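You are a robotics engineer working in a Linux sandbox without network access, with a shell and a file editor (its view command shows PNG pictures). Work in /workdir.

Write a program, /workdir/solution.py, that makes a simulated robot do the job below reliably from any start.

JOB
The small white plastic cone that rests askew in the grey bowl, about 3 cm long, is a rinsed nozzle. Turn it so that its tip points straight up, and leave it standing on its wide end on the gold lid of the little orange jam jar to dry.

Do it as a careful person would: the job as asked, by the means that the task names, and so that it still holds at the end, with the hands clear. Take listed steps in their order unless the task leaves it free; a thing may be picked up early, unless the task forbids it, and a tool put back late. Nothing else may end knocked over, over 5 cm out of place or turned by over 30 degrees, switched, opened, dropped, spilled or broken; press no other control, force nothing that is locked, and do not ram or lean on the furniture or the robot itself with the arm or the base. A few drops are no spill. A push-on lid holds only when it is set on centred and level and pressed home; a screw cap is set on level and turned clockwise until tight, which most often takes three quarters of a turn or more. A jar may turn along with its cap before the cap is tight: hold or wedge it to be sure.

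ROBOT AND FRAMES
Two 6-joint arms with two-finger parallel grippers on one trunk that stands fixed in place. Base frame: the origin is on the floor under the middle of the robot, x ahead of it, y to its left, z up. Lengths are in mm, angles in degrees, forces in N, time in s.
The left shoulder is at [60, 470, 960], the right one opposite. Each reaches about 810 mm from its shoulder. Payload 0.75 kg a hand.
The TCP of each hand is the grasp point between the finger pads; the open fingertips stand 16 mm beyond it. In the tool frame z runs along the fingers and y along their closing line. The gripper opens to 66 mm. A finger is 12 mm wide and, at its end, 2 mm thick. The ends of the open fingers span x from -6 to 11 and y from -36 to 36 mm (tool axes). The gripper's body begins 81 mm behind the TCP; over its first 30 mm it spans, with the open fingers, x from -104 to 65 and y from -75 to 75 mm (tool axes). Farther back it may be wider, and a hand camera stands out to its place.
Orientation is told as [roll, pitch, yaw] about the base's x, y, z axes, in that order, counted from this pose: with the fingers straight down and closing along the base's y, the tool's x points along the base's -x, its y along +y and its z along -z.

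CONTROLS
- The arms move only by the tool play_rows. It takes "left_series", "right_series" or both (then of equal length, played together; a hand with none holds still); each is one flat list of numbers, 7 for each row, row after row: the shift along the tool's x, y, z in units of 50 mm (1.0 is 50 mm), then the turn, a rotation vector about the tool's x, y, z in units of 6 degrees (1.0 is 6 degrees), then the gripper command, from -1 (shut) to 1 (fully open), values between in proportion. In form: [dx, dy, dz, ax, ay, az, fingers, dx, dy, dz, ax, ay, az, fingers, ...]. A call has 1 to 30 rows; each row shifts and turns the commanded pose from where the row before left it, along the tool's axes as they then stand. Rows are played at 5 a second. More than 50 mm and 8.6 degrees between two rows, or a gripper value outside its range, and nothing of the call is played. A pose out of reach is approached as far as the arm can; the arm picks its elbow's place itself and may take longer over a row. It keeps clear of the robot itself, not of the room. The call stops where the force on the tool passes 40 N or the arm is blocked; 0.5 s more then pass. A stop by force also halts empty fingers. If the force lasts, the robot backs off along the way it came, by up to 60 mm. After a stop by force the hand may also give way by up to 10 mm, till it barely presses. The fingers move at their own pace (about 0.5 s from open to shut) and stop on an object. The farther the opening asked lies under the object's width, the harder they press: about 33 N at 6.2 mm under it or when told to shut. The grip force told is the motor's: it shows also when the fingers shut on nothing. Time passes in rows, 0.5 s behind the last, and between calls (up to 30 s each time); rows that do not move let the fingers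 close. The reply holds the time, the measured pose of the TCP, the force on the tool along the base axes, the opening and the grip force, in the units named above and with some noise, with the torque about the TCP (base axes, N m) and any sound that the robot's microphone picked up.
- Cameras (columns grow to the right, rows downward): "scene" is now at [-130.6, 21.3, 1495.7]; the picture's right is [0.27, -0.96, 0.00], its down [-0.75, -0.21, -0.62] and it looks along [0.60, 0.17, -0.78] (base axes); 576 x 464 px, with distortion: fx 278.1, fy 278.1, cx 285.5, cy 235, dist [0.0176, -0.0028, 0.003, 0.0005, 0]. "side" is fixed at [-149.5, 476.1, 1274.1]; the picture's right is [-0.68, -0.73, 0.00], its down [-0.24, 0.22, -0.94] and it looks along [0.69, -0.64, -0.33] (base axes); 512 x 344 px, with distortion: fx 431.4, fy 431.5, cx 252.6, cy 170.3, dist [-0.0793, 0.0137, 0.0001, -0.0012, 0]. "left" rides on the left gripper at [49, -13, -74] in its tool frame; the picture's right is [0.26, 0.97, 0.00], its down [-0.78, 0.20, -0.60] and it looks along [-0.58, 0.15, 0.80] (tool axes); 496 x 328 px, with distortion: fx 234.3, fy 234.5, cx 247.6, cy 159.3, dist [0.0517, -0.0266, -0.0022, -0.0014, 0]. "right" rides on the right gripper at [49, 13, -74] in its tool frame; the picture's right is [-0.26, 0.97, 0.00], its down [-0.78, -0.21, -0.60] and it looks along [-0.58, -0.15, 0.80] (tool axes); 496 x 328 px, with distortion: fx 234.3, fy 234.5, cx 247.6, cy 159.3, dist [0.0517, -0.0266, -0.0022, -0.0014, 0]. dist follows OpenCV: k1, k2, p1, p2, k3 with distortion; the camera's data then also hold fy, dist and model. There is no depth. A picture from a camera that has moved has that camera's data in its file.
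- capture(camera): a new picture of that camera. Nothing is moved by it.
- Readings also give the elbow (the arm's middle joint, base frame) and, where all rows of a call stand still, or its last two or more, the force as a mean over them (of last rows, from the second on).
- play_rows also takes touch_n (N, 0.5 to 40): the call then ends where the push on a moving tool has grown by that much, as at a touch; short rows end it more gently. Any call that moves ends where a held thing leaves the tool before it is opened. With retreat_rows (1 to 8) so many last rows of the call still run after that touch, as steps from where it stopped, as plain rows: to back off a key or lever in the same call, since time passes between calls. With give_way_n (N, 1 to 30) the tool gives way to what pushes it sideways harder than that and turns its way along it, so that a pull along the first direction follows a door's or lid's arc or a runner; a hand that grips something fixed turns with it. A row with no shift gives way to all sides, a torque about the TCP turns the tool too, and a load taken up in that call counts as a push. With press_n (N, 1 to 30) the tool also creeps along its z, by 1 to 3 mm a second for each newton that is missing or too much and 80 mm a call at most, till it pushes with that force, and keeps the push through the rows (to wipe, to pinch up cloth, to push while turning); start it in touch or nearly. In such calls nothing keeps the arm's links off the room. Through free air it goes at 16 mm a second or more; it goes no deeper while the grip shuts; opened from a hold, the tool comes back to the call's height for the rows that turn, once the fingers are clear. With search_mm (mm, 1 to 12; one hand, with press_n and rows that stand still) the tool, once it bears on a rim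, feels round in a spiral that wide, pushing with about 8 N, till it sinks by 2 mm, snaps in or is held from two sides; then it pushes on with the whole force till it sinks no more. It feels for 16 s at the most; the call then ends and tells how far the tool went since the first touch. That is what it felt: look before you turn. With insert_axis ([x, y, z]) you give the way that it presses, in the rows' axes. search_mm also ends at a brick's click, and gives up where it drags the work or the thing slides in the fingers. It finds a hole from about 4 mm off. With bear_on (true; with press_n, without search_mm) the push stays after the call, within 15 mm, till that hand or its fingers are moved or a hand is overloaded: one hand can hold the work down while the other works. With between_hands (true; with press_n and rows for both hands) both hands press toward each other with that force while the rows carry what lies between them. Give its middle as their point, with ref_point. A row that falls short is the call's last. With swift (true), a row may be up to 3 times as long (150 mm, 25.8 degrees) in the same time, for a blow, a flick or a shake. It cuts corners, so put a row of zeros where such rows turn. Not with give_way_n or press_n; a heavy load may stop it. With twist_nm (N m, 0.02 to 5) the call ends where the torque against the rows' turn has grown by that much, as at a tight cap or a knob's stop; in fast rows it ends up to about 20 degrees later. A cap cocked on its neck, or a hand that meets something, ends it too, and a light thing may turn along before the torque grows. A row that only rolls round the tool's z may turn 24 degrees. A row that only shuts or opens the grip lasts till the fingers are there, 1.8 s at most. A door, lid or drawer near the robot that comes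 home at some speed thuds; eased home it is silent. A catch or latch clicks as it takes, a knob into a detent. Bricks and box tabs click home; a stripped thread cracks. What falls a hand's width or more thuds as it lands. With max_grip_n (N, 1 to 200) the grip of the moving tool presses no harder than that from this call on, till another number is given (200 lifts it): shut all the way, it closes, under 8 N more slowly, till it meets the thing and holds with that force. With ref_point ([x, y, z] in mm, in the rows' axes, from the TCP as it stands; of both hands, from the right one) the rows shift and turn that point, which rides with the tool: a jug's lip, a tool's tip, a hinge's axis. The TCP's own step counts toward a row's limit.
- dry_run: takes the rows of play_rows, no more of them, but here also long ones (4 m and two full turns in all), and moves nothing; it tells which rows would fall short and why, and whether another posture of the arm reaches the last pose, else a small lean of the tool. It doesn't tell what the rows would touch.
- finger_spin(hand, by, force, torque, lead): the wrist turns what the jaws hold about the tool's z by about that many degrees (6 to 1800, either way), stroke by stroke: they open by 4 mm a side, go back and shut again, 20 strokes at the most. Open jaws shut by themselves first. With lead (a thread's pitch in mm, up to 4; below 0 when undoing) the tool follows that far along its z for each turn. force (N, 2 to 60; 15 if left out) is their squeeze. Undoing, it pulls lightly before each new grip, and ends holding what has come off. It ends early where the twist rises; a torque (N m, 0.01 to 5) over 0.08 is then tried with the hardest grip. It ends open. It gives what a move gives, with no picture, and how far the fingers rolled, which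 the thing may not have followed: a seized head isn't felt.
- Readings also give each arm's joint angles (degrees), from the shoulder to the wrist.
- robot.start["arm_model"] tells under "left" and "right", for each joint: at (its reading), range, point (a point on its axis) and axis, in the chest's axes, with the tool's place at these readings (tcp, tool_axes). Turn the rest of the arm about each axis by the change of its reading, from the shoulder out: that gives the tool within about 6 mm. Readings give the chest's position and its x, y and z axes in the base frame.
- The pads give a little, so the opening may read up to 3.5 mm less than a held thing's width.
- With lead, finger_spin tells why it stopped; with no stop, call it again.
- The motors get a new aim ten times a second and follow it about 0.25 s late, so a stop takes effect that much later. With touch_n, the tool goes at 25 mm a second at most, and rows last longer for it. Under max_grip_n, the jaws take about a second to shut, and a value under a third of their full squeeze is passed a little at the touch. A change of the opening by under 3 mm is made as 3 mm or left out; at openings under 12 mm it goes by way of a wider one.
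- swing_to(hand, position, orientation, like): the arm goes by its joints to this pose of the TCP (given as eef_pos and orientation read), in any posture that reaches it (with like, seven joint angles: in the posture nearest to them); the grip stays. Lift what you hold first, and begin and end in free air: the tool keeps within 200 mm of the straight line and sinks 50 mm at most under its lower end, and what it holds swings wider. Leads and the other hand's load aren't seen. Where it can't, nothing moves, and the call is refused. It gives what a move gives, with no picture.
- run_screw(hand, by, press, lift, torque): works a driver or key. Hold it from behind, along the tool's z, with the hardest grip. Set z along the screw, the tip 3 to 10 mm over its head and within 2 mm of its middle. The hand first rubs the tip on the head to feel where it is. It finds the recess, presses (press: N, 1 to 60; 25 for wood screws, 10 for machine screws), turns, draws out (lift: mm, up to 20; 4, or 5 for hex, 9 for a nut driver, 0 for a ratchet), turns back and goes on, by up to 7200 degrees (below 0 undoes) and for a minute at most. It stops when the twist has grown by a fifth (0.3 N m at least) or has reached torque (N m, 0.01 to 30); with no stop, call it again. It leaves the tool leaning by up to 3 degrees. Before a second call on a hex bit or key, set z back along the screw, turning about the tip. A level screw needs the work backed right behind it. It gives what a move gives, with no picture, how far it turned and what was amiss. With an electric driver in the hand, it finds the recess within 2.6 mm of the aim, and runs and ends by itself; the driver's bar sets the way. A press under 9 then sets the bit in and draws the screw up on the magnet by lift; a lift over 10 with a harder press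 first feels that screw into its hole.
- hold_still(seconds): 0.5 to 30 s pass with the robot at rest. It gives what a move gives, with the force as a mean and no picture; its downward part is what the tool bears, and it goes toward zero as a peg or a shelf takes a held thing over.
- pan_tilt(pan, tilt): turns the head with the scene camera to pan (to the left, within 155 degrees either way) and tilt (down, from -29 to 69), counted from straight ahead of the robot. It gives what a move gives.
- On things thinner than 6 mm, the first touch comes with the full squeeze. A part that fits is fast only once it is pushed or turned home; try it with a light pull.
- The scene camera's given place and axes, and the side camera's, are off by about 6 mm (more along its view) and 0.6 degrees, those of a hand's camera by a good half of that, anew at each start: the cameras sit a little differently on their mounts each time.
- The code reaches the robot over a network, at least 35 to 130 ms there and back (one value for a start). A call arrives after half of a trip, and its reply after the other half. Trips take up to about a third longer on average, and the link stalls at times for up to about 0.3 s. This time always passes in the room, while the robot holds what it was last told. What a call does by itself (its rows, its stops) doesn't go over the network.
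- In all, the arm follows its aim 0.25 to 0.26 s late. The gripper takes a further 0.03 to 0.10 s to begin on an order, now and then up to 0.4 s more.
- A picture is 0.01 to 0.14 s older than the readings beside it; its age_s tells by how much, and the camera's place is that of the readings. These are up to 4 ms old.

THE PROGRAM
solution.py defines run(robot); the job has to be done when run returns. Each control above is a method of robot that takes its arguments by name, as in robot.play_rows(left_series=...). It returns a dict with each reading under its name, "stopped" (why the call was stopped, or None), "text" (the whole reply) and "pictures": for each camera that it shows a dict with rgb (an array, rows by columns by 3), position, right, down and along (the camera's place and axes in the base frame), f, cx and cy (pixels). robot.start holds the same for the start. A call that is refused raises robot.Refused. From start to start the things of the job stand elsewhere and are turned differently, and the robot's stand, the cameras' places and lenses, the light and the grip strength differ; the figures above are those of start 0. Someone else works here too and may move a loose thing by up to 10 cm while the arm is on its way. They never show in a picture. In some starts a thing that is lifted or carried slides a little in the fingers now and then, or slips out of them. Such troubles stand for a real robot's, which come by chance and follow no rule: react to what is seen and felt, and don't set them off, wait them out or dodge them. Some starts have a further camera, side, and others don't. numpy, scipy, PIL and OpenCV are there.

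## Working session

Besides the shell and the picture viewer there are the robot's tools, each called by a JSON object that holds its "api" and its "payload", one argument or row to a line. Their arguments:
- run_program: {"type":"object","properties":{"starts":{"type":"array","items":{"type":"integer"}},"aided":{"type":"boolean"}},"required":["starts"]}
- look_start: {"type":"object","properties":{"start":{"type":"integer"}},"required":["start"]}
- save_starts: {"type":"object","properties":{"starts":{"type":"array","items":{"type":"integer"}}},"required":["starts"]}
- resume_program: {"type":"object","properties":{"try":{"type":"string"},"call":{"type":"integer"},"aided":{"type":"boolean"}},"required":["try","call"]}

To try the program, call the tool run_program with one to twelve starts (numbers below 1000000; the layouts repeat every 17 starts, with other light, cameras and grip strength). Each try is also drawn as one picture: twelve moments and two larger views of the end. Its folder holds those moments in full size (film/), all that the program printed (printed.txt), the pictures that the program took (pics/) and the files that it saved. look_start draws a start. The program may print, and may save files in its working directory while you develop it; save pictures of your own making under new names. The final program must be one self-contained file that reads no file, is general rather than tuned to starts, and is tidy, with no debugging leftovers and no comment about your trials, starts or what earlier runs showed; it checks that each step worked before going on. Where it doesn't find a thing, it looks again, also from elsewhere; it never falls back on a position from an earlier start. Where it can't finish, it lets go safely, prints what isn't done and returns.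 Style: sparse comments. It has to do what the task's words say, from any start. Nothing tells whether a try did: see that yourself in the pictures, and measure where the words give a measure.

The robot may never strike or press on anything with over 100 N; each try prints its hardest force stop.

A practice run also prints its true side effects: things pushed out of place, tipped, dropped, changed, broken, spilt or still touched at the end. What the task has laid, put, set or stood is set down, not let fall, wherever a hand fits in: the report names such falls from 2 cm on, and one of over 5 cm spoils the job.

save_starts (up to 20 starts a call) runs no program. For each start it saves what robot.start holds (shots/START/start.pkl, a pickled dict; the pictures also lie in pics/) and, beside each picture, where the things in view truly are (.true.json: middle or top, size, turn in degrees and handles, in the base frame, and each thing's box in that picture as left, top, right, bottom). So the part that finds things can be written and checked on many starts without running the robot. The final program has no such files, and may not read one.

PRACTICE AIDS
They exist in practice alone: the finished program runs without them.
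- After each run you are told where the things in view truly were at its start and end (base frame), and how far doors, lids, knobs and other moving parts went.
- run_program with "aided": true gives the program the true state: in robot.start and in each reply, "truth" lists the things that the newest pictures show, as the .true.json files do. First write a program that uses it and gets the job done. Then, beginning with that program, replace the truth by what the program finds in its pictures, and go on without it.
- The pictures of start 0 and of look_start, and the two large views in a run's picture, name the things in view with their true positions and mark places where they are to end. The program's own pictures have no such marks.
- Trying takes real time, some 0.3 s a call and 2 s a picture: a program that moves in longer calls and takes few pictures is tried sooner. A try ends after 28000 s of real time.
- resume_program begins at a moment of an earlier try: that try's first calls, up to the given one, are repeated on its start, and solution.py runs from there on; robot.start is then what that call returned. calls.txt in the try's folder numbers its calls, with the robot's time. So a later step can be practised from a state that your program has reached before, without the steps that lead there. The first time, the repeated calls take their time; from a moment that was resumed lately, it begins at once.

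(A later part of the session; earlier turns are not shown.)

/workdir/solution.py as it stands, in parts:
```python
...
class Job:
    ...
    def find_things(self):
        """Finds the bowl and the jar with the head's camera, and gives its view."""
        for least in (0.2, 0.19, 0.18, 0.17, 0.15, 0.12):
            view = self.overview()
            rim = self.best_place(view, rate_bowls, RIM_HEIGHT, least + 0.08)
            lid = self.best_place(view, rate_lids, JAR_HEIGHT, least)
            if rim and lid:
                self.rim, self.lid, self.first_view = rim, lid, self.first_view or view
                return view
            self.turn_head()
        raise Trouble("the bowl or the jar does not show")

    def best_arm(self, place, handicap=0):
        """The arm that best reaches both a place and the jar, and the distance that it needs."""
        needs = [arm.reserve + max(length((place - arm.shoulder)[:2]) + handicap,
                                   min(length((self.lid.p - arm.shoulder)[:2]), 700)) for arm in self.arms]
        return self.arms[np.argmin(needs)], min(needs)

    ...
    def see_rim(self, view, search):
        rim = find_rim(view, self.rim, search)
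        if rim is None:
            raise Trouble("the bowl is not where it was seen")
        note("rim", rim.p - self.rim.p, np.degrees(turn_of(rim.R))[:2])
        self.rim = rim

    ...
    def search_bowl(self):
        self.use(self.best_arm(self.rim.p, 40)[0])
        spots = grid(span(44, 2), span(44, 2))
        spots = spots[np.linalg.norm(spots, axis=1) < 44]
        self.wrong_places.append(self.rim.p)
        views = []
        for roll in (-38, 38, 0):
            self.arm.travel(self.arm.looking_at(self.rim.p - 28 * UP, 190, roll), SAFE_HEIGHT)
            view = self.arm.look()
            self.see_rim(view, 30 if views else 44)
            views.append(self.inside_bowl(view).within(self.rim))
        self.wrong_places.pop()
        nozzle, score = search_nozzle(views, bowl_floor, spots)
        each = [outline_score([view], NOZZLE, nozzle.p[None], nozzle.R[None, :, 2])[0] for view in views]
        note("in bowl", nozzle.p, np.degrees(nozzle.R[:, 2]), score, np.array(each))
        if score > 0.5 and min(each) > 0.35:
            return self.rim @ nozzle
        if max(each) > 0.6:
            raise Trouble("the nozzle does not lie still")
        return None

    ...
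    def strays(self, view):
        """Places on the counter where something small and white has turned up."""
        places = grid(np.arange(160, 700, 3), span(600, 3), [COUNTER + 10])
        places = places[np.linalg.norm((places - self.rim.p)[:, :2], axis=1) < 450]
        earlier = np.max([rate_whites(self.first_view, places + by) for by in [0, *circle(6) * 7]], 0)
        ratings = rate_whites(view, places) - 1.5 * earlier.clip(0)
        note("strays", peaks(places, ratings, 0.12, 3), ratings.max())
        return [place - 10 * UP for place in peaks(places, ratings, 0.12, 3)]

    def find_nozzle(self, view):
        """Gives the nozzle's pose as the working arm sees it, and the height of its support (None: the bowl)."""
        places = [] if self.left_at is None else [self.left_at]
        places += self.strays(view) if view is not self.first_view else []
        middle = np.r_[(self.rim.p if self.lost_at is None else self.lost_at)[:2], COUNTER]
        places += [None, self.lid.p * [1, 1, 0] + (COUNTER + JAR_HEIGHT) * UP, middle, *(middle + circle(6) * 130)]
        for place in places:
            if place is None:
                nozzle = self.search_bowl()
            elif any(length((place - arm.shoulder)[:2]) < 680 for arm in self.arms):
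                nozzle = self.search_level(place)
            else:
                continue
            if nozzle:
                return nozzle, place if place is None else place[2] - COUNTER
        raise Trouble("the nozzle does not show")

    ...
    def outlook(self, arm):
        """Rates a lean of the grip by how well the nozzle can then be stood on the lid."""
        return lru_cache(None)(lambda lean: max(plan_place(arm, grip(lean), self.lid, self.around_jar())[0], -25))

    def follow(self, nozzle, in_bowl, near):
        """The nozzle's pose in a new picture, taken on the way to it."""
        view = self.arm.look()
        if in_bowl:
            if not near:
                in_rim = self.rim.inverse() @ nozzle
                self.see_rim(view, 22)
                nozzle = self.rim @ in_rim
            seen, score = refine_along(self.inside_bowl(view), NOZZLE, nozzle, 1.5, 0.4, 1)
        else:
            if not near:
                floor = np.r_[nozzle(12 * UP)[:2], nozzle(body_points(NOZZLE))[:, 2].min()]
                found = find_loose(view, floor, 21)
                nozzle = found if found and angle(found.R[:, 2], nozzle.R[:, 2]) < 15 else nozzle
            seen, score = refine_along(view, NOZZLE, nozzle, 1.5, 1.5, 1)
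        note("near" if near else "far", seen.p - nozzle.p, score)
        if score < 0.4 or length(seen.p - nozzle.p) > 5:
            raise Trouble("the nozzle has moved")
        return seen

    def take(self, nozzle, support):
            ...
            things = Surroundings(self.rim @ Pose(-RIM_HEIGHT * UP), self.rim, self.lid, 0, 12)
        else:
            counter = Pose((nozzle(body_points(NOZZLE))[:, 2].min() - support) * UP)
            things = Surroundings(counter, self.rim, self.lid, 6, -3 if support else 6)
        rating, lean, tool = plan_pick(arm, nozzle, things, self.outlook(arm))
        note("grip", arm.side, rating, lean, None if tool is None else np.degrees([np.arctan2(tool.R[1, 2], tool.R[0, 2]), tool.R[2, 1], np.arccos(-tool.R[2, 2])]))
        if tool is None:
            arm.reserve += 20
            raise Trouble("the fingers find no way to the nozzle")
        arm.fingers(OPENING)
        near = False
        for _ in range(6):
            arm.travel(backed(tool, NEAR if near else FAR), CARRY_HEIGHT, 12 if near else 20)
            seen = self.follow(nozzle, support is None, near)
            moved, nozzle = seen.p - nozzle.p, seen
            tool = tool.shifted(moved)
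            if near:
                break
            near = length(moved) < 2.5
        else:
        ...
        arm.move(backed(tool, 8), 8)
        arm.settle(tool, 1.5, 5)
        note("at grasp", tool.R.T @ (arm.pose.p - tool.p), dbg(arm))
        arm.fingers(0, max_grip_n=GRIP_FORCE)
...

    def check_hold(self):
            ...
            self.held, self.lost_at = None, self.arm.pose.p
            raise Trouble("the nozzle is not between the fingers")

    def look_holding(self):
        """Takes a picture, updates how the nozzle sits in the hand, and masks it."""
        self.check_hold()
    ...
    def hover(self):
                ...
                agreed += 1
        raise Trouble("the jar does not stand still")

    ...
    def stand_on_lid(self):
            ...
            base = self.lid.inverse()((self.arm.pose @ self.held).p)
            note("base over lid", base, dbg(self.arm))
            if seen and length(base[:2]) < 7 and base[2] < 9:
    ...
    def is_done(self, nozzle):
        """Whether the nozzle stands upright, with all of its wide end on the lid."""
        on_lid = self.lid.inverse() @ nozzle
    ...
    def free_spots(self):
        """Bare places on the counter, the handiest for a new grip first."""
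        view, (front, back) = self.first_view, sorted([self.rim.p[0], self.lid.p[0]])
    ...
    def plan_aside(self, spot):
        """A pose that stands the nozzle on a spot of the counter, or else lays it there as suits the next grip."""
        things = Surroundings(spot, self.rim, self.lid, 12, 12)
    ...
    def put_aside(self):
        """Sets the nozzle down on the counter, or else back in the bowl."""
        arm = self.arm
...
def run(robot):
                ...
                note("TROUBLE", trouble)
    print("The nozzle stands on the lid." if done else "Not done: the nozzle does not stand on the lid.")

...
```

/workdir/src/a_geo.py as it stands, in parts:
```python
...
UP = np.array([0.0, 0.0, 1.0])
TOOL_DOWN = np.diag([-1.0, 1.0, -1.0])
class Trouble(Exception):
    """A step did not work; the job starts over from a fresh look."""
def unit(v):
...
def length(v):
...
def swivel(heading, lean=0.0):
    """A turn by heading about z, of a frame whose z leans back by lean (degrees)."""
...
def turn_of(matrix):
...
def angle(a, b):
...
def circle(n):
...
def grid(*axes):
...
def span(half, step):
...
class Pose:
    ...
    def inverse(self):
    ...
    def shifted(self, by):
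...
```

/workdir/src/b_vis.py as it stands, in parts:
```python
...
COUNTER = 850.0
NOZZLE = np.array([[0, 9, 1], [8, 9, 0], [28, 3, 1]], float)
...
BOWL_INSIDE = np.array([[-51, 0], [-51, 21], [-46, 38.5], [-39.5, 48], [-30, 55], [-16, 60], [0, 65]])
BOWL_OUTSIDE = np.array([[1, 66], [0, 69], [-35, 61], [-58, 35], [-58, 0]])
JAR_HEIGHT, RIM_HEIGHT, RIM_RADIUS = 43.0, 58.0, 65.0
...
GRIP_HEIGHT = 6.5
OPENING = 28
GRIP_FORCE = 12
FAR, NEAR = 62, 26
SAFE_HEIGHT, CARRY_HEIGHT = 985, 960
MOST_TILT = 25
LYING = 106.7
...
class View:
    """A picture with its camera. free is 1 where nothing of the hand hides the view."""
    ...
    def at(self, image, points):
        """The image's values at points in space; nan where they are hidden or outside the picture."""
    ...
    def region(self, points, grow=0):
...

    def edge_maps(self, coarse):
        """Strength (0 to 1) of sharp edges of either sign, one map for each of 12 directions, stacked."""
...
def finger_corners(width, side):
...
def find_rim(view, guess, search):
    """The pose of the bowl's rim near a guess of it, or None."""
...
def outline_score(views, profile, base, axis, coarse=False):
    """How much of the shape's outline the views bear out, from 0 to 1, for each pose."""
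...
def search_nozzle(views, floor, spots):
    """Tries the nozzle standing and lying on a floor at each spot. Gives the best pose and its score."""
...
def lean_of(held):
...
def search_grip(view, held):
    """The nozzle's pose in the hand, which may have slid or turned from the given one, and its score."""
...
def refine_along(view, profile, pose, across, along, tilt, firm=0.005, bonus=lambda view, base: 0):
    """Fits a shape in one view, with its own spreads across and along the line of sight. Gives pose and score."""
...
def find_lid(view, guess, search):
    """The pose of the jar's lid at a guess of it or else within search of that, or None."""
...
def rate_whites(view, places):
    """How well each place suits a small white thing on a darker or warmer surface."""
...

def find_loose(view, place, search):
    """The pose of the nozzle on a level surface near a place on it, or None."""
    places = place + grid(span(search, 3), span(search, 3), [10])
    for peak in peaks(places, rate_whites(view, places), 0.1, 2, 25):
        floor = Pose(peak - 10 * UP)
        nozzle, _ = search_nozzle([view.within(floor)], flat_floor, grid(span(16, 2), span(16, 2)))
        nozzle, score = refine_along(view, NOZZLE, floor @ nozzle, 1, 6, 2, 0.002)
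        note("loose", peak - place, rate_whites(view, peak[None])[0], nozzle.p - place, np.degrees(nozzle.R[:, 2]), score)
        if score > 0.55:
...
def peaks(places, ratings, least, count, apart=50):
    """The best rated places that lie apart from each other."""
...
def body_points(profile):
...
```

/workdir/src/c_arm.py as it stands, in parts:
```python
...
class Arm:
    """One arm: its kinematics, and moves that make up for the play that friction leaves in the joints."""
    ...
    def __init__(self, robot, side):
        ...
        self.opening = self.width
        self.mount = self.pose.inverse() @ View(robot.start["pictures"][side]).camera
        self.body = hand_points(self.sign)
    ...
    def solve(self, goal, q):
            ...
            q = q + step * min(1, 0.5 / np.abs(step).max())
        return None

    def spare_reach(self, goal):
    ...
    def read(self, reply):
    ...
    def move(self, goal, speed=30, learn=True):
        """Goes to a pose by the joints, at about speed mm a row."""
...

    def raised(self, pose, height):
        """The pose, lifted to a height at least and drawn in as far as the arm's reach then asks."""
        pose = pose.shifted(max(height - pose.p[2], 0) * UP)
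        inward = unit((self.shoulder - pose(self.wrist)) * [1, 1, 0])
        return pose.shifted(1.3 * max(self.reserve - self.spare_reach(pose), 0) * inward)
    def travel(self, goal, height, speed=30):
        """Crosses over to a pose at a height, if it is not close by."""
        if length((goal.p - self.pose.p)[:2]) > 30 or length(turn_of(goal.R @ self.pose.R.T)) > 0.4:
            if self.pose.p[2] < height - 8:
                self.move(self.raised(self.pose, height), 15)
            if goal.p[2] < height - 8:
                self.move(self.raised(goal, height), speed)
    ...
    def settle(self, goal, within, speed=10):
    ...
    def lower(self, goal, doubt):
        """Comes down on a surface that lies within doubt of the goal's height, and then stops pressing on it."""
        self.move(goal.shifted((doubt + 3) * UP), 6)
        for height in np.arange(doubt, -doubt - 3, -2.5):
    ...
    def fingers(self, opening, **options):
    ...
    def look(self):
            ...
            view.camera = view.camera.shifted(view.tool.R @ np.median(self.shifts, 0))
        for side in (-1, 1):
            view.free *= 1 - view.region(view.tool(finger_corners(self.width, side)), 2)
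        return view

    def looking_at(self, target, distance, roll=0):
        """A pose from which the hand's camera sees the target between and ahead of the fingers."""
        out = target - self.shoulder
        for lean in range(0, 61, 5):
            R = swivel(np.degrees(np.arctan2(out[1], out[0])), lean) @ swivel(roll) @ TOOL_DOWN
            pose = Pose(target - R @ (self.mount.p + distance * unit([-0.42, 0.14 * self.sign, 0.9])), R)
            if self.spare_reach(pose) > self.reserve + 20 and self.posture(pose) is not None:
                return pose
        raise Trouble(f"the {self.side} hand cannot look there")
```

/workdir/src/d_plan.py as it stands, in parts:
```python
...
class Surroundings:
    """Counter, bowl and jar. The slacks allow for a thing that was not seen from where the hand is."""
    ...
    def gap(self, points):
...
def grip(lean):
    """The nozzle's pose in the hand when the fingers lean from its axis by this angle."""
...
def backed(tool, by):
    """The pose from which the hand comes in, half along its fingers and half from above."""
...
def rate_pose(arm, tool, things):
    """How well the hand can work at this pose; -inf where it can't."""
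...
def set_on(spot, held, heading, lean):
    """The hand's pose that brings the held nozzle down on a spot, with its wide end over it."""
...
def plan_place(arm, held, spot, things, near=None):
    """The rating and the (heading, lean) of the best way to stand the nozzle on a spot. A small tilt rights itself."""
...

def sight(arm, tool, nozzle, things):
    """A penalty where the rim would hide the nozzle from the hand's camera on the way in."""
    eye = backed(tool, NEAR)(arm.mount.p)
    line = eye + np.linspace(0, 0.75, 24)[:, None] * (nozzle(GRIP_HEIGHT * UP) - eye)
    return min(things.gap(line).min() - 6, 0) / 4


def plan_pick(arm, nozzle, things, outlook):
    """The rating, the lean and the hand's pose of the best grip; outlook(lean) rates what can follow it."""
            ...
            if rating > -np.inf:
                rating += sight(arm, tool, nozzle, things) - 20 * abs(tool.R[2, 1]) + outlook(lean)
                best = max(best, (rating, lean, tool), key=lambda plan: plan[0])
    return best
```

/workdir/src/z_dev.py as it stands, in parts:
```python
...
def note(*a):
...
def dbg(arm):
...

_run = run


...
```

View /workdir/pics/m.png

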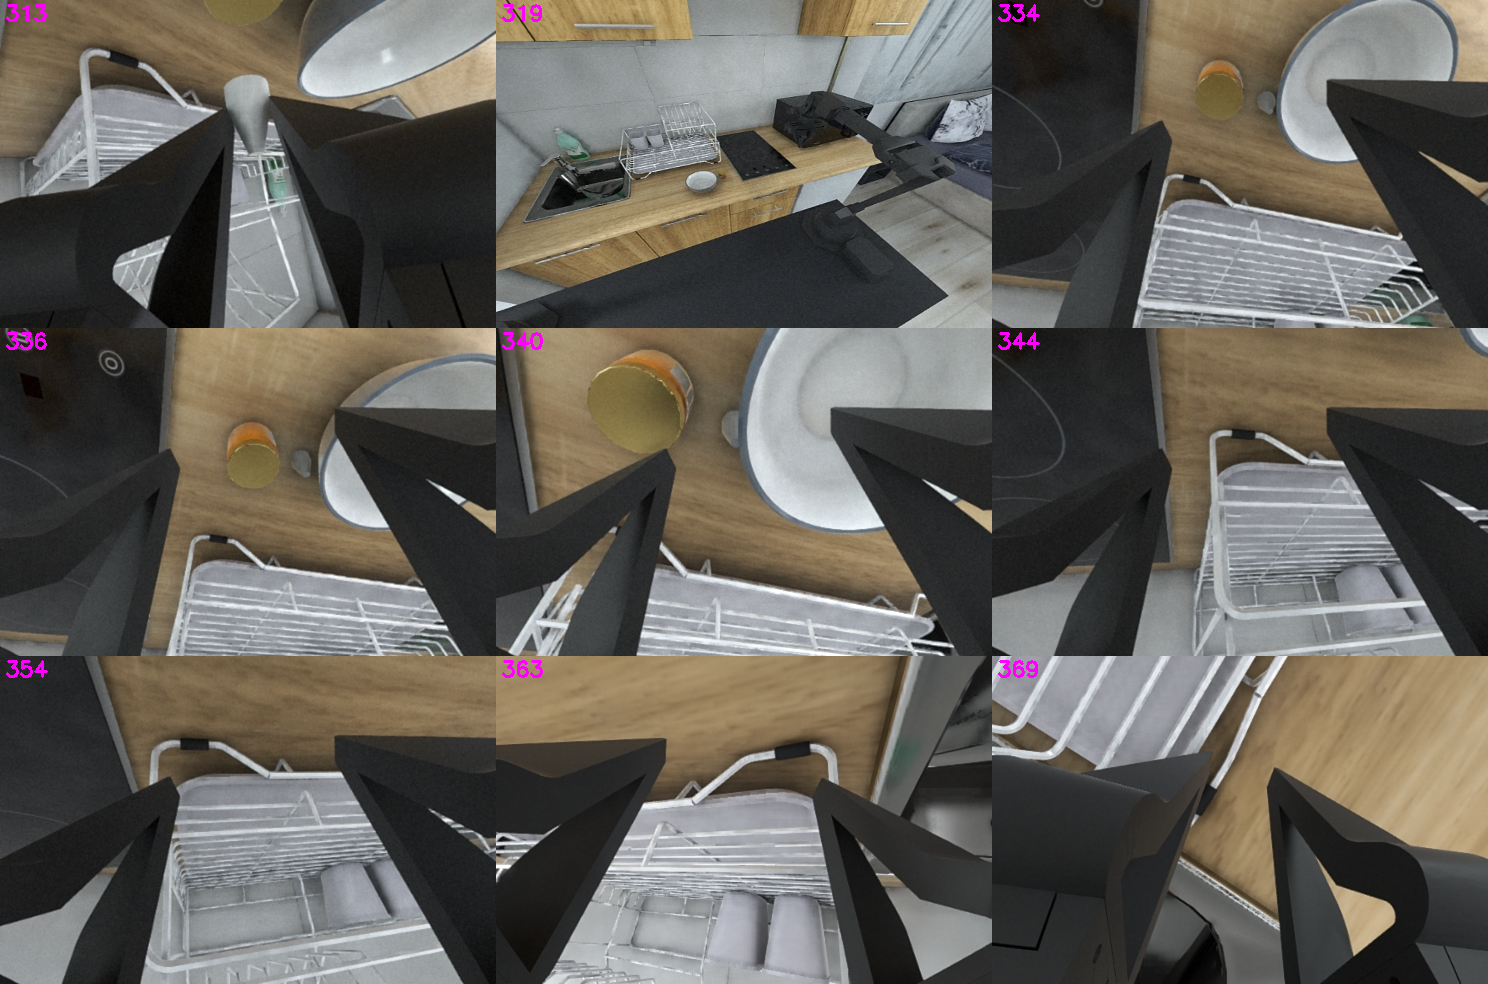

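```bash
cd /workdir && cp -r src src_v2 && python - <<'E'
import re
def sub(path, old, new, count=1):
    s=open(path).read()
    assert s.count(old)>=1, (path, old)
    assert count!=1 or s.count(old)==1, (path, old, s.count(old))
    open(path,'w').write(s.replace(old,new))

V='src/b_vis.py'; A='src/c_arm.py'; P='src/d_plan.py'; J='src/e_job.py'
sub(V,"SAFE_HEIGHT, CARRY_HEIGHT = 985, 960\n","SAFE_HEIGHT, CARRY_HEIGHT = 968, 944\nCLEAR_DEPTH = 125\n")
sub(V,'''    def edge_maps(self, coarse):''','''    def without(self, points, grow=3):
        """The same view with a convex thing masked."""
        view = copy.copy(self)
        view.free, view.maps = self.free * (1 - self.region(points, grow)), {}
        return view

    def edge_maps(self, coarse):''')
sub(V,'''def find_loose(view, place, search):
    """The pose of the nozzle on a level surface near a place on it, or None."""
    places = place + grid(span(search, 3), span(search, 3), [10])
    for peak in peaks(places, rate_whites(view, places), 0.1, 2, 25):
        floor = Pose(peak - 10 * UP)
''','''def white_spots(view, place, search):
    """Places on a level surface, near a place on it, where something small and white shows."""
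    places = place + grid(span(search, 3), span(search, 3), [0])
    return peaks(places, rate_whites(view, places + 10 * UP), 0.15, 2, 25)


def find_loose(view, place, search):
    """The pose of the nozzle on a level surface near a place on it, or None."""
    for spot in white_spots(view, place, search):
        floor = Pose(spot)
''')
sub(V,'''note("loose", peak - place, rate_whites(view, peak[None])[0],''','''note("loose", spot - place, rate_whites(view, spot[None] + 10 * UP)[0],''')

sub(A,'''    def raised(self, pose, height):
        """The pose, lifted to a height at least and drawn in as far as the arm's reach then asks."""
        pose = pose.shifted(max(height - pose.p[2], 0) * UP)
''','''    def lowest(self, pose):
        return pose(self.body[0])[:, 2].min()

    def raised(self, pose, height):
        """The pose, lifted till the whole hand is above a height and drawn in as far as the arm's reach asks."""
        pose = pose.shifted(max(height - self.lowest(pose), 0) * UP)
''')
sub(A,"if self.pose.p[2] < height - 8:","if self.lowest(self.pose) < height - 8:")
sub(A,"if goal.p[2] < height - 8:","if self.lowest(goal) < height - 8:")
sub(A,'''        for side in (-1, 1):
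            view.free *= 1 - view.region(view.tool(finger_corners(self.width, side)), 2)
        return view
''','''        for side in (-1, 1):
            view = view.without(view.tool(finger_corners(self.width, side)), 2)
        return view

    def aiming(self, R, target, distance, slant):
        """The pose, turned as R, at which the camera sees the target slanting toward the fingers."""
        return Pose(target - R @ (self.mount.p + distance * unit([-slant, slant * self.sign / 3, 1])), R)
''')
sub(A,'''            pose = Pose(target - R @ (self.mount.p + distance * unit([-0.42, 0.14 * self.sign, 0.9])), R)
''','''            pose = self.aiming(R, target, distance, 0.47)
''')
sub(A,'''        """A pose from which the hand's camera sees the target between and ahead of the fingers."""''','''        """A pose from which the camera sees the target between and ahead of the fingers, or None."""''')
sub(A,'''        raise Trouble(f"the {self.side} hand cannot look there")
''','''        return None
''')
sub(P,'''def sight(arm, tool, nozzle, things):
    """A penalty where the rim would hide the nozzle from the hand's camera on the way in."""
    eye = backed(tool, NEAR)(arm.mount.p)
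    line = eye + np.linspace(0, 0.75, 24)[:, None] * (nozzle(GRIP_HEIGHT * UP) - eye)
    return min(things.gap(line).min() - 6, 0) / 4
''','''def sight(arm, tool, target, things):
    """How far the camera's line of sight to a target stays from the things."""
    eye = tool(arm.mount.p)
    return things.gap(target + np.arange(24, 100, 3)[:, None] * unit(eye - target)).min()
''')
sub(P,'''                rating += sight(arm, tool, nozzle, things) - 20 * abs(tool.R[2, 1]) + outlook(lean)
''','''                hidden = max(6 - sight(arm, backed(tool, NEAR), nozzle(GRIP_HEIGHT * UP), things), 0)
                rating += outlook(lean) - hidden / 4 - 20 * abs(tool.R[2, 1])
''')
E
cat > src/e_job.py <<'E'


class Job:
    def __init__(self, robot):
        self.robot = robot
        self.arms = [Arm(robot, "left"), Arm(robot, "right")]
        self.arm = self.arms[0]
        self.rim = self.lid = self.first_view = self.back = None
        self.held = None
        self.left_at = self.lost_at = None
        self.wrong_places = []
        self.head_turns = 0

    def park(self, arm):
        goal = Pose([330, 450 * arm.sign, 1120], TOOL_DOWN)
        if length(arm.pose.p - goal.p) > 30:
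            arm.travel(goal, SAFE_HEIGHT)

    def use(self, arm):
        if arm is not self.arm:
            self.park(self.arm)
        self.arm = arm

    def best_arm(self, place, extra=0):
        """The arm that best reaches both a place and the jar, and the distance that it needs."""
        needs = [arm.reserve + max(length((place - arm.shoulder)[:2]) + extra,
                                   min(length((self.lid.p - arm.shoulder)[:2]), 700)) for arm in self.arms]
        return self.arms[np.argmin(needs)], min(needs)

    def on_counter(self):
        return Surroundings(Pose(COUNTER * UP), self.rim, self.lid, 0, 0)

    def around_jar(self):
        return Surroundings(self.lid @ Pose(-JAR_HEIGHT * UP), self.rim, self.lid, 12, 0)

    def overview(self):
        return View(self.robot.capture(camera="scene")["pictures"]["scene"])

    def turn_head(self):
        pan, tilt = [(0, 50), (22, 45), (-22, 45), (0, 60), (0, 35)][self.head_turns % 5]
        self.head_turns += 1
        self.robot.pan_tilt(pan=pan, tilt=tilt)

    def best_place(self, view, rate, height, least):
        places = grid(np.arange(220, 700, 4), span(600, 4), [COUNTER + height])
        ratings = rate(view, places)
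        for wrong in self.wrong_places:
            ratings -= 0.06 * (np.linalg.norm(places - wrong, axis=1) < 40)
        note("scene", peaks(places, ratings, 0, 1), [round(float(rate(view, p[None])[0]), 2) for p in peaks(places, ratings, 0, 2, 60)])
        return Pose(places[ratings.argmax()]) if ratings.max() > least else None

    def find_things(self):
        """Clears the head's view, finds the bowl and the jar in it, and gives it."""
        for arm in sorted(self.arms, key=lambda arm: arm is not self.arm):
            self.park(arm)
        for least in (0.2, 0.19, 0.18, 0.17, 0.15, 0.12):
            view = self.overview()
            rim = self.best_place(view, rate_bowls, RIM_HEIGHT, least + 0.08)
            lid = self.best_place(view, rate_lids, JAR_HEIGHT, least)
            if rim and lid:
                self.rim, self.lid = rim, lid
                if not self.first_view:
                    self.first_view, self.back = view, rim.p[0] + CLEAR_DEPTH
                return view
            self.turn_head()
        raise Trouble("the bowl or the jar does not show")

    def look_at(self, target, distance, rolls):
        """Looks at a target with the open hand, rolled so that bowl and jar hide the least of it."""
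        arm, things = self.arm, self.on_counter()
        poses = [pose for pose in (arm.looking_at(target, distance, roll) for roll in rolls) if pose]
        if not poses:
            raise Trouble(f"the {arm.side} hand cannot look there")
        if arm.width < 60:
            arm.fingers(66)
        arm.travel(max(poses, key=lambda pose: min(sight(arm, pose, target, things), 15)), SAFE_HEIGHT)
        return arm.look()

    def see_rim(self, view, search):
        rim = find_rim(view, self.rim, search)
        note("rim", rim and rim.p - self.rim.p, rim and np.degrees(turn_of(rim.R))[:2])
        self.rim = rim or self.rim
        return rim is not None

    def see_lid(self, view, search):
        lid = find_lid(view, self.lid, search)
        self.lid = lid or self.lid
        return lid is not None

    def inside_bowl(self, view):
        view.free = view.free * view.region(self.rim(circle(40) * RIM_RADIUS), -4)
        return view

    def outside_bowl(self, view):
        self.see_rim(view, 22)
        return view.without(self.rim(body_points(BOWL_OUTSIDE)), 2)

    def search_bowl(self):
        self.use(self.best_arm(self.rim.p, 40)[0])
        views = []
        for roll in (-38, 38, 0):
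            view = self.look_at(self.rim.p - 28 * UP, 190, [roll])
            if not self.see_rim(view, 30 if views else 44):
                self.wrong_places.append(self.rim.p)
                raise Trouble("the bowl is not where it was seen")
            views.append(self.inside_bowl(view).within(self.rim))
        spots = grid(span(44, 2), span(44, 2))
        nozzle, score = search_nozzle(views, bowl_floor, spots[np.linalg.norm(spots, axis=1) < 44])
        each = [outline_score([view], NOZZLE, nozzle.p[None], nozzle.R[None, :, 2])[0] for view in views]
        note("in bowl", nozzle.p, np.degrees(nozzle.R[:, 2]), score, np.array(each))
        if score > 0.5 and min(each) > 0.35:
            return self.rim @ nozzle
        if max(each) > 0.6:
            raise Trouble("the nozzle does not lie still")
        return None

    def search_level(self, place, search):
        """The pose of the nozzle on the counter or the lid near a place, or None."""
        self.use(self.best_arm(place)[0])
        rolls = 0, -35, 35, -70, 70
        view = self.outside_bowl(self.look_at(place + 10 * UP, 210, rolls))
        for spot in white_spots(view, place, search):
            note("white", spot)
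            if spot[0] < self.back:
                view = self.outside_bowl(self.look_at(spot + 10 * UP, 165, rolls))
                nozzle = find_loose(view, spot, 18)
                if nozzle:
                    self.see_lid(view.without(nozzle(body_points(NOZZLE))), 21)
                    return nozzle
        return None

    def strays(self, view):
        """Places on the counter where something small and white has turned up."""
        places = grid(np.arange(160, self.back, 3), span(600, 3), [COUNTER + 10])
        places = places[np.linalg.norm((places - self.rim.p)[:, :2], axis=1) < 450]
        earlier = np.max([rate_whites(self.first_view, places + by) for by in [0, *circle(6) * 7]], 0)
        ratings = rate_whites(view, places) - 1.5 * earlier.clip(0)
        note("strays", peaks(places, ratings, 0.12, 3), ratings.max())
        return [place - 10 * UP for place in peaks(places, ratings, 0.12, 3)]

    def find_nozzle(self, view):
        """Gives the nozzle's pose as the working arm sees it, and the height of its support (None: the bowl)."""
        places = [] if self.left_at is None else [self.left_at]
        places += self.strays(view) if view is not self.first_view else []
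        middle = np.r_[(self.rim.p if self.lost_at is None else self.lost_at)[:2], COUNTER]
        places += [None, middle, np.r_[self.lid.p[:2], COUNTER + JAR_HEIGHT], *(middle + circle(6) * 130)]
        for place in places:
            if place is None:
                nozzle, support = self.search_bowl(), None
            else:
                place = np.minimum(place, [self.back - 20, np.inf, np.inf])
                if all(length((place - arm.shoulder)[:2]) > 680 for arm in self.arms):
                    continue
                support = place[2] - COUNTER
                nozzle = self.search_level(place, 24 if support else 90)
            if nozzle:
                return nozzle, support
        raise Trouble("the nozzle does not show")

    def outlook(self, arm):
        """Rates a lean of the grip by how well the nozzle can then be stood on the lid."""
        return lru_cache(None)(lambda lean: max(plan_place(arm, grip(lean), self.lid, self.around_jar())[0], -25))

    def choose_grip(self, nozzle, support):
        """Picks the arm, and gives the lean and the hand's pose of its grip."""
        if support is None:
            things = Surroundings(self.rim @ Pose(-RIM_HEIGHT * UP), self.rim, self.lid, 0, 12)
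        else:
            counter = Pose((nozzle(body_points(NOZZLE))[:, 2].min() - support) * UP)
            things = Surroundings(counter, self.rim, self.lid, 2, -3 if support else 4)
        arm, plan = self.arm, plan_pick(self.arm, nozzle, things, self.outlook(self.arm))
        if plan[0] < -8:
            other = self.arms[arm is self.arms[0]]
            second = plan_pick(other, nozzle, things, self.outlook(other))
            if second[0] > plan[0]:
                arm, plan = other, second
        note("grip", arm.side, plan[:2], plan[2] and np.degrees([np.arctan2(plan[2].R[1, 2], plan[2].R[0, 2]), plan[2].R[2, 1], np.arccos(-plan[2].R[2, 2])]))
        if plan[2] is None:
            raise Trouble("the fingers find no way to the nozzle")
        self.use(arm)
        return plan[1:]

    def follow(self, nozzle, in_bowl, near):
        """The nozzle's pose in a new picture, taken on the way to it."""
        view = self.arm.look()
        if in_bowl:
            in_rim = self.rim.inverse() @ nozzle
            if not near and not self.see_rim(view, 22):
                raise Trouble("the bowl has moved")
            nozzle = self.rim @ in_rim
            seen, score = refine_along(self.inside_bowl(view), NOZZLE, nozzle, 1.5, 0.4, 1)
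        else:
            if not near:
                floor = np.r_[nozzle(12 * UP)[:2], nozzle(body_points(NOZZLE))[:, 2].min()]
                found = find_loose(self.outside_bowl(view), floor, 21)
                nozzle = found if found and angle(found.R[:, 2], nozzle.R[:, 2]) < 15 else nozzle
            seen, score = refine_along(view, NOZZLE, nozzle, 1.5, 1.5, 1)
        note("near" if near else "far", seen.p - nozzle.p, score)
        if score < 0.4 or length(seen.p - nozzle.p) > 5:
            raise Trouble("the nozzle has moved")
        return seen

    def take(self, nozzle, support):
        lean, tool = self.choose_grip(nozzle, support)
        arm, near = self.arm, False
        arm.fingers(OPENING)
        for _ in range(6):
            arm.travel(backed(tool, NEAR if near else FAR), CARRY_HEIGHT, 12 if near else 20)
            seen = self.follow(nozzle, support is None, near)
            moved, nozzle = seen.p - nozzle.p, seen
            tool = tool.shifted(moved)
            if near:
                break
            near = length(moved) < 2.5
        else:
            raise Trouble("the nozzle does not lie still")
        arm.move(backed(tool, 8), 8)
        arm.settle(tool, 1.5, 5)
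        note("at grasp", tool.R.T @ (arm.pose.p - tool.p), dbg(arm))
        arm.fingers(0, max_grip_n=GRIP_FORCE)
        note("width", arm.width, dbg(arm))
        self.held = grip(lean)
        self.check_hold()
        self.left_at = None
        arm.move(arm.raised(backed(tool, 25), CARRY_HEIGHT), 15)

    def holding(self):
        if self.held and not 5 < self.arm.width < 24:
            self.held, self.lost_at = None, self.arm.pose.p
        return self.held is not None

    def check_hold(self):
        if not self.holding():
            raise Trouble("the nozzle is not between the fingers")

    def look_holding(self):
        """Takes a picture, updates how the nozzle sits in the hand, and masks it."""
        self.check_hold()
        view = self.arm.look()
        held, score = search_grip(view, self.held)
        note("held", held.p, lean_of(held), np.degrees(held.R[1, 2]), score, self.arm.width)
        if score > 0.45:
            self.held = held
        return view.without((view.tool @ self.held)(body_points(NOZZLE)))

    def find_lid_again(self, R):
        """Looks for the jar from farther off, and then with the head."""
        arm, last = self.arm, self.lid.p
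        for slant in (0.27, 0.55):
            arm.travel(arm.raised(arm.aiming(R, last, 260, slant), SAFE_HEIGHT), CARRY_HEIGHT, 20)
            if self.see_lid(self.look_holding(), 130):
                return
        self.wrong_places.append(last)
        self.find_things()

    def hover(self):
        """Brings the nozzle to the lid in stages, as long as each look bears out the one before.

        Gives the pose that sets it down, or None where this grip does not allow one.
        """
        arm, stage, turned = self.arm, 0, None
        for _ in range(16):
            if stage < 2:
                rating, stance = plan_place(arm, self.held, self.lid, self.around_jar(), turned)
                note("stance", rating, stance)
                if stance is None:
                    return None
            tool = set_on(self.lid, self.held, *stance)
            if stage == 3:
                return tool
            turned, upright = tool.R, self.lid.R @ swivel(stance[0], min(stance[1], 35)) @ TOOL_DOWN
            if stage < 2:
                arm.travel(arm.raised(arm.aiming(upright, self.lid.p, (185, 150)[stage], 0.3), 0), CARRY_HEIGHT, 20)
            else:
                arm.travel(backed(tool, 16), CARRY_HEIGHT, 12)
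            lid, held = self.lid, self.held
            view = self.look_holding()
            if not self.see_lid(view, 120):
                self.find_lid_again(upright)
            moved = self.lid.p - lid.p
            if self.lid is lid or length(moved) > 30:
                stage = 0
            elif angle(self.held.R[:, 2], held.R[:, 2]) > 6:
                stage = 1
            elif length(moved) < (30, 6, 8)[stage]:
                if stage == 2:
                    # From this close the hand hides too much of the lid to judge its distance.
                    ray = unit(self.lid.p - view.camera.p)
                    self.lid = Pose(self.lid.p - 0.75 * ray * (ray @ moved), lid.R)
                stage += 1
        raise Trouble("the jar does not stand still")

    def release(self, place):
        for _ in range(3):
            self.arm.fingers(OPENING)
            if self.arm.width > OPENING - 4:
                break
        note("open", self.arm.width, dbg(self.arm))
        self.held, self.left_at, self.lost_at = None, place, place
        pose = self.arm.pose
        self.arm.move(self.arm.raised(backed(pose, 15), 0), 8)
        self.arm.move(self.arm.raised(backed(pose, FAR), 0), 15)

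    def stand_on_lid(self):
        """Stands the held nozzle on the lid. False if it has to be gripped anew first."""
        self.look_holding()
        for _ in range(3):
            tool = self.hover()
            if tool is None:
                break
            self.arm.lower(tool, 2.5)
            seen = self.see_lid(self.look_holding(), 21)
            base = self.lid.inverse()((self.arm.pose @ self.held).p)
            note("base over lid", base, dbg(self.arm))
            if seen and length(base[:2]) < 7 and base[2] < 9:
                self.release(np.r_[self.lid.p[:2], COUNTER + JAR_HEIGHT])
                return True
            self.arm.move(self.arm.raised(backed(self.arm.pose, 30), 0), 12)
        return False

    def is_done(self, nozzle):
        """Whether the nozzle stands upright, with all of its wide end on the lid."""
        on_lid = self.lid.inverse() @ nozzle
        note("done?", on_lid.p, angle(on_lid.R[:, 2], UP))
        return length(on_lid.p[:2]) < 9.5 and abs(on_lid.p[2]) < 10 and angle(on_lid.R[:, 2], UP) < 12

    def free_spots(self):
        """Bare places on the counter, the handiest for a new grip first."""
        view, (front, back) = self.first_view, sorted([self.rim.p[0], self.lid.p[0]])
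        spots = grid(np.arange(front - 10, back + 20, 15), span(500, 15), [COUNTER])
        bare = np.ones(len(spots), bool)
        for image, within in ((view.yellow + view.red, 0.25), (view.grey, 0.5)):
            wood = np.nanmedian(view.at(image, self.lid.p * [1, 1, 0] + circle(24) * 70 + COUNTER * UP))
            patches = view.at(image, spots[:, None] + np.vstack([circle(16) * 45, circle(8) * 20]))
            bare &= np.sum(np.nan_to_num(np.abs(patches - wood), nan=9) > within, 1) < 3
        for thing, room in ((self.rim, 130), (self.lid, 85)):
            bare &= np.linalg.norm((spots - thing.p)[:, :2], axis=1) > room
        return sorted((spot for spot in spots[bare] if length((spot - self.arm.shoulder)[:2]) < 650),
                      key=lambda spot: self.best_arm(spot, 20)[1] + 0.3 * length(spot - self.arm.pose.p))

    def plan_aside(self, spot):
        """A pose that stands the nozzle on a spot of the counter, or else lays it there as suits the next grip."""
        things = Surroundings(spot, self.rim, self.lid, 12, 12)
        _, stance = plan_place(self.arm, self.held, spot, things)
        if stance:
            return set_on(spot, self.held, *stance)
        taker = self.best_arm(spot.p)[0]
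        outlook = self.outlook(taker)
        tools = [set_on(spot, self.held, heading, lean_of(self.held) - LYING + off)
                 for heading in range(-180, 180, 20) for off in (0, 20)]
        ratings = [rate_pose(self.arm, tool, things) for tool in tools]
        ratings = [rating / 2 + plan_pick(taker, tool @ self.held, things, outlook)[0] if rating > -np.inf else rating
                   for tool, rating in zip(tools, ratings)]
        return tools[np.argmax(ratings)] if max(ratings) > -np.inf else None

    def put_aside(self):
        """Sets the nozzle down on the counter, or else back in the bowl."""
        arm = self.arm
        arm.move(arm.raised(arm.pose, CARRY_HEIGHT), 15)
        self.look_holding()
        for spot in self.free_spots()[:24:4]:
            tool = self.plan_aside(Pose(spot))
            note("aside", spot, None if tool is None else np.degrees((tool @ self.held).R[:, 2]))
            if tool:
                break
        else:
            spot, floor = None, self.rim @ Pose(BOWL_INSIDE[0, 0] * UP)
            out = self.rim.p - arm.shoulder
            tool = set_on(floor, self.held, np.degrees(np.arctan2(out[1], out[0])), 15)
        arm.travel(backed(tool, 25), CARRY_HEIGHT, 20)
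        self.check_hold()
        arm.lower(tool, 8)
        self.release(spot)

    def attempt(self):
        """One go at the job from wherever the nozzle is. True once it is seen standing on the lid."""
        view = self.find_things()
        if not self.holding():
            nozzle, support = self.find_nozzle(view)
            if support and self.is_done(nozzle):
                return True
            self.take(nozzle, support)
        if not self.stand_on_lid():
            self.put_aside()
            return False
        view = self.arm.look()
        nozzle = find_loose(view, self.lid.p, 24)
        return bool(nozzle) and self.see_lid(view.without(nozzle(body_points(NOZZLE))), 21) and self.is_done(nozzle)

    def withdraw(self):
        if self.holding():
            self.put_aside()
        self.park(self.arm)
        return True

    def keep_trying(self, step, times):
        for _ in range(times):
            try:
                if step():
                    return True
            except (Trouble, self.robot.Refused) as trouble:
                print(f"Setback: {trouble}.")
                note("TROUBLE", trouble)
                self.holding()
        return False


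def run(robot):
    job = Job(robot)
    done = job.keep_trying(job.attempt, 9)
    clear = job.keep_trying(job.withdraw, 3)
    print("The nozzle stands on the lid." if done else "Not done: the nozzle does not stand on the lid.")
    if not clear:
        print("Not done: the hand could not be taken away.")
E
grep -n "def body_points" -A3 src/b_vis.py; cat build.sh
```

```text
399:def body_points(profile):
400-    return np.vstack([circle(16) * radius + height * UP for height, radius, _ in profile])
#!/bin/bash
cd /workdir; cat src/[a-z]_*.py > solution.py; python -c "import ast;ast.parse(open('solution.py').read())"
```

```bash
cd /workdir && cat > ed.py <<'E'
def sub(path, old, new):
    s=open(path).read()
    assert s.count(old)==1, (path, old, s.count(old))
    open(path,'w').write(s.replace(old,new))
V='src/b_vis.py'; A='src/c_arm.py'; P='src/d_plan.py'; J='src/e_job.py'; Z='src/z_dev.py'; G='src/a_geo.py'
E
python - <<'E'
exec(open('ed.py').read())
sub(V,"for height, radius, _ in profile]","for height, radius in profile[:, :2]]")
sub(A,"self.move(goal.shifted((doubt + 3) * UP), 6)","self.travel(goal.shifted((doubt + 3) * UP), CARRY_HEIGHT, 6)")
sub(J,"if self.lid is lid or length(moved) > 30:","if length(moved) > 30:")
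sub(Z,'''_run = run
''','''INJECT = ()
_stand = Job.stand_on_lid


def _faulty_stand(self):
    rnd = np.random.default_rng(int(self.robot.start["pictures"]["scene"]["rgb"].sum()))
    if not getattr(self, "injected", False):
        self.injected = True
        arm = self.arm
        if "jar" in INJECT:
            a = rnd.uniform(0, 6.28)
            self.lid = self.lid.shifted(rnd.uniform(50, 100) * np.array([0.8 * np.cos(a), np.sin(a), 0]))
            note("INJECT jar", self.lid.p)
        if "drop" in INJECT:
            t = rnd.uniform(0.1, 1.1)
            p = self.rim.p * (1 - t) + self.lid.p * t + rnd.uniform(-15, 25, 3)
            out = p - arm.shoulder
            R = swivel(np.degrees(np.arctan2(out[1], out[0])) + rnd.uniform(-20, 20), rnd.uniform(10, 60)) @ TOOL_DOWN
            pose = arm.raised(Pose([p[0], p[1], 0], R), rnd.uniform(930, 970))
            arm.travel(pose, CARRY_HEIGHT)
            arm.fingers(30)
            arm.fingers(0)
            arm.fingers(0)
            note("INJECT drop", arm.pose.p, dbg(arm))
    return _stand(self)


Job.stand_on_lid = _faulty_stand
_run = run
''')
sub(Z,"INJECT = ()",'INJECT = ("jar",)')
E
./build.sh
```

```text
(no output)
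```

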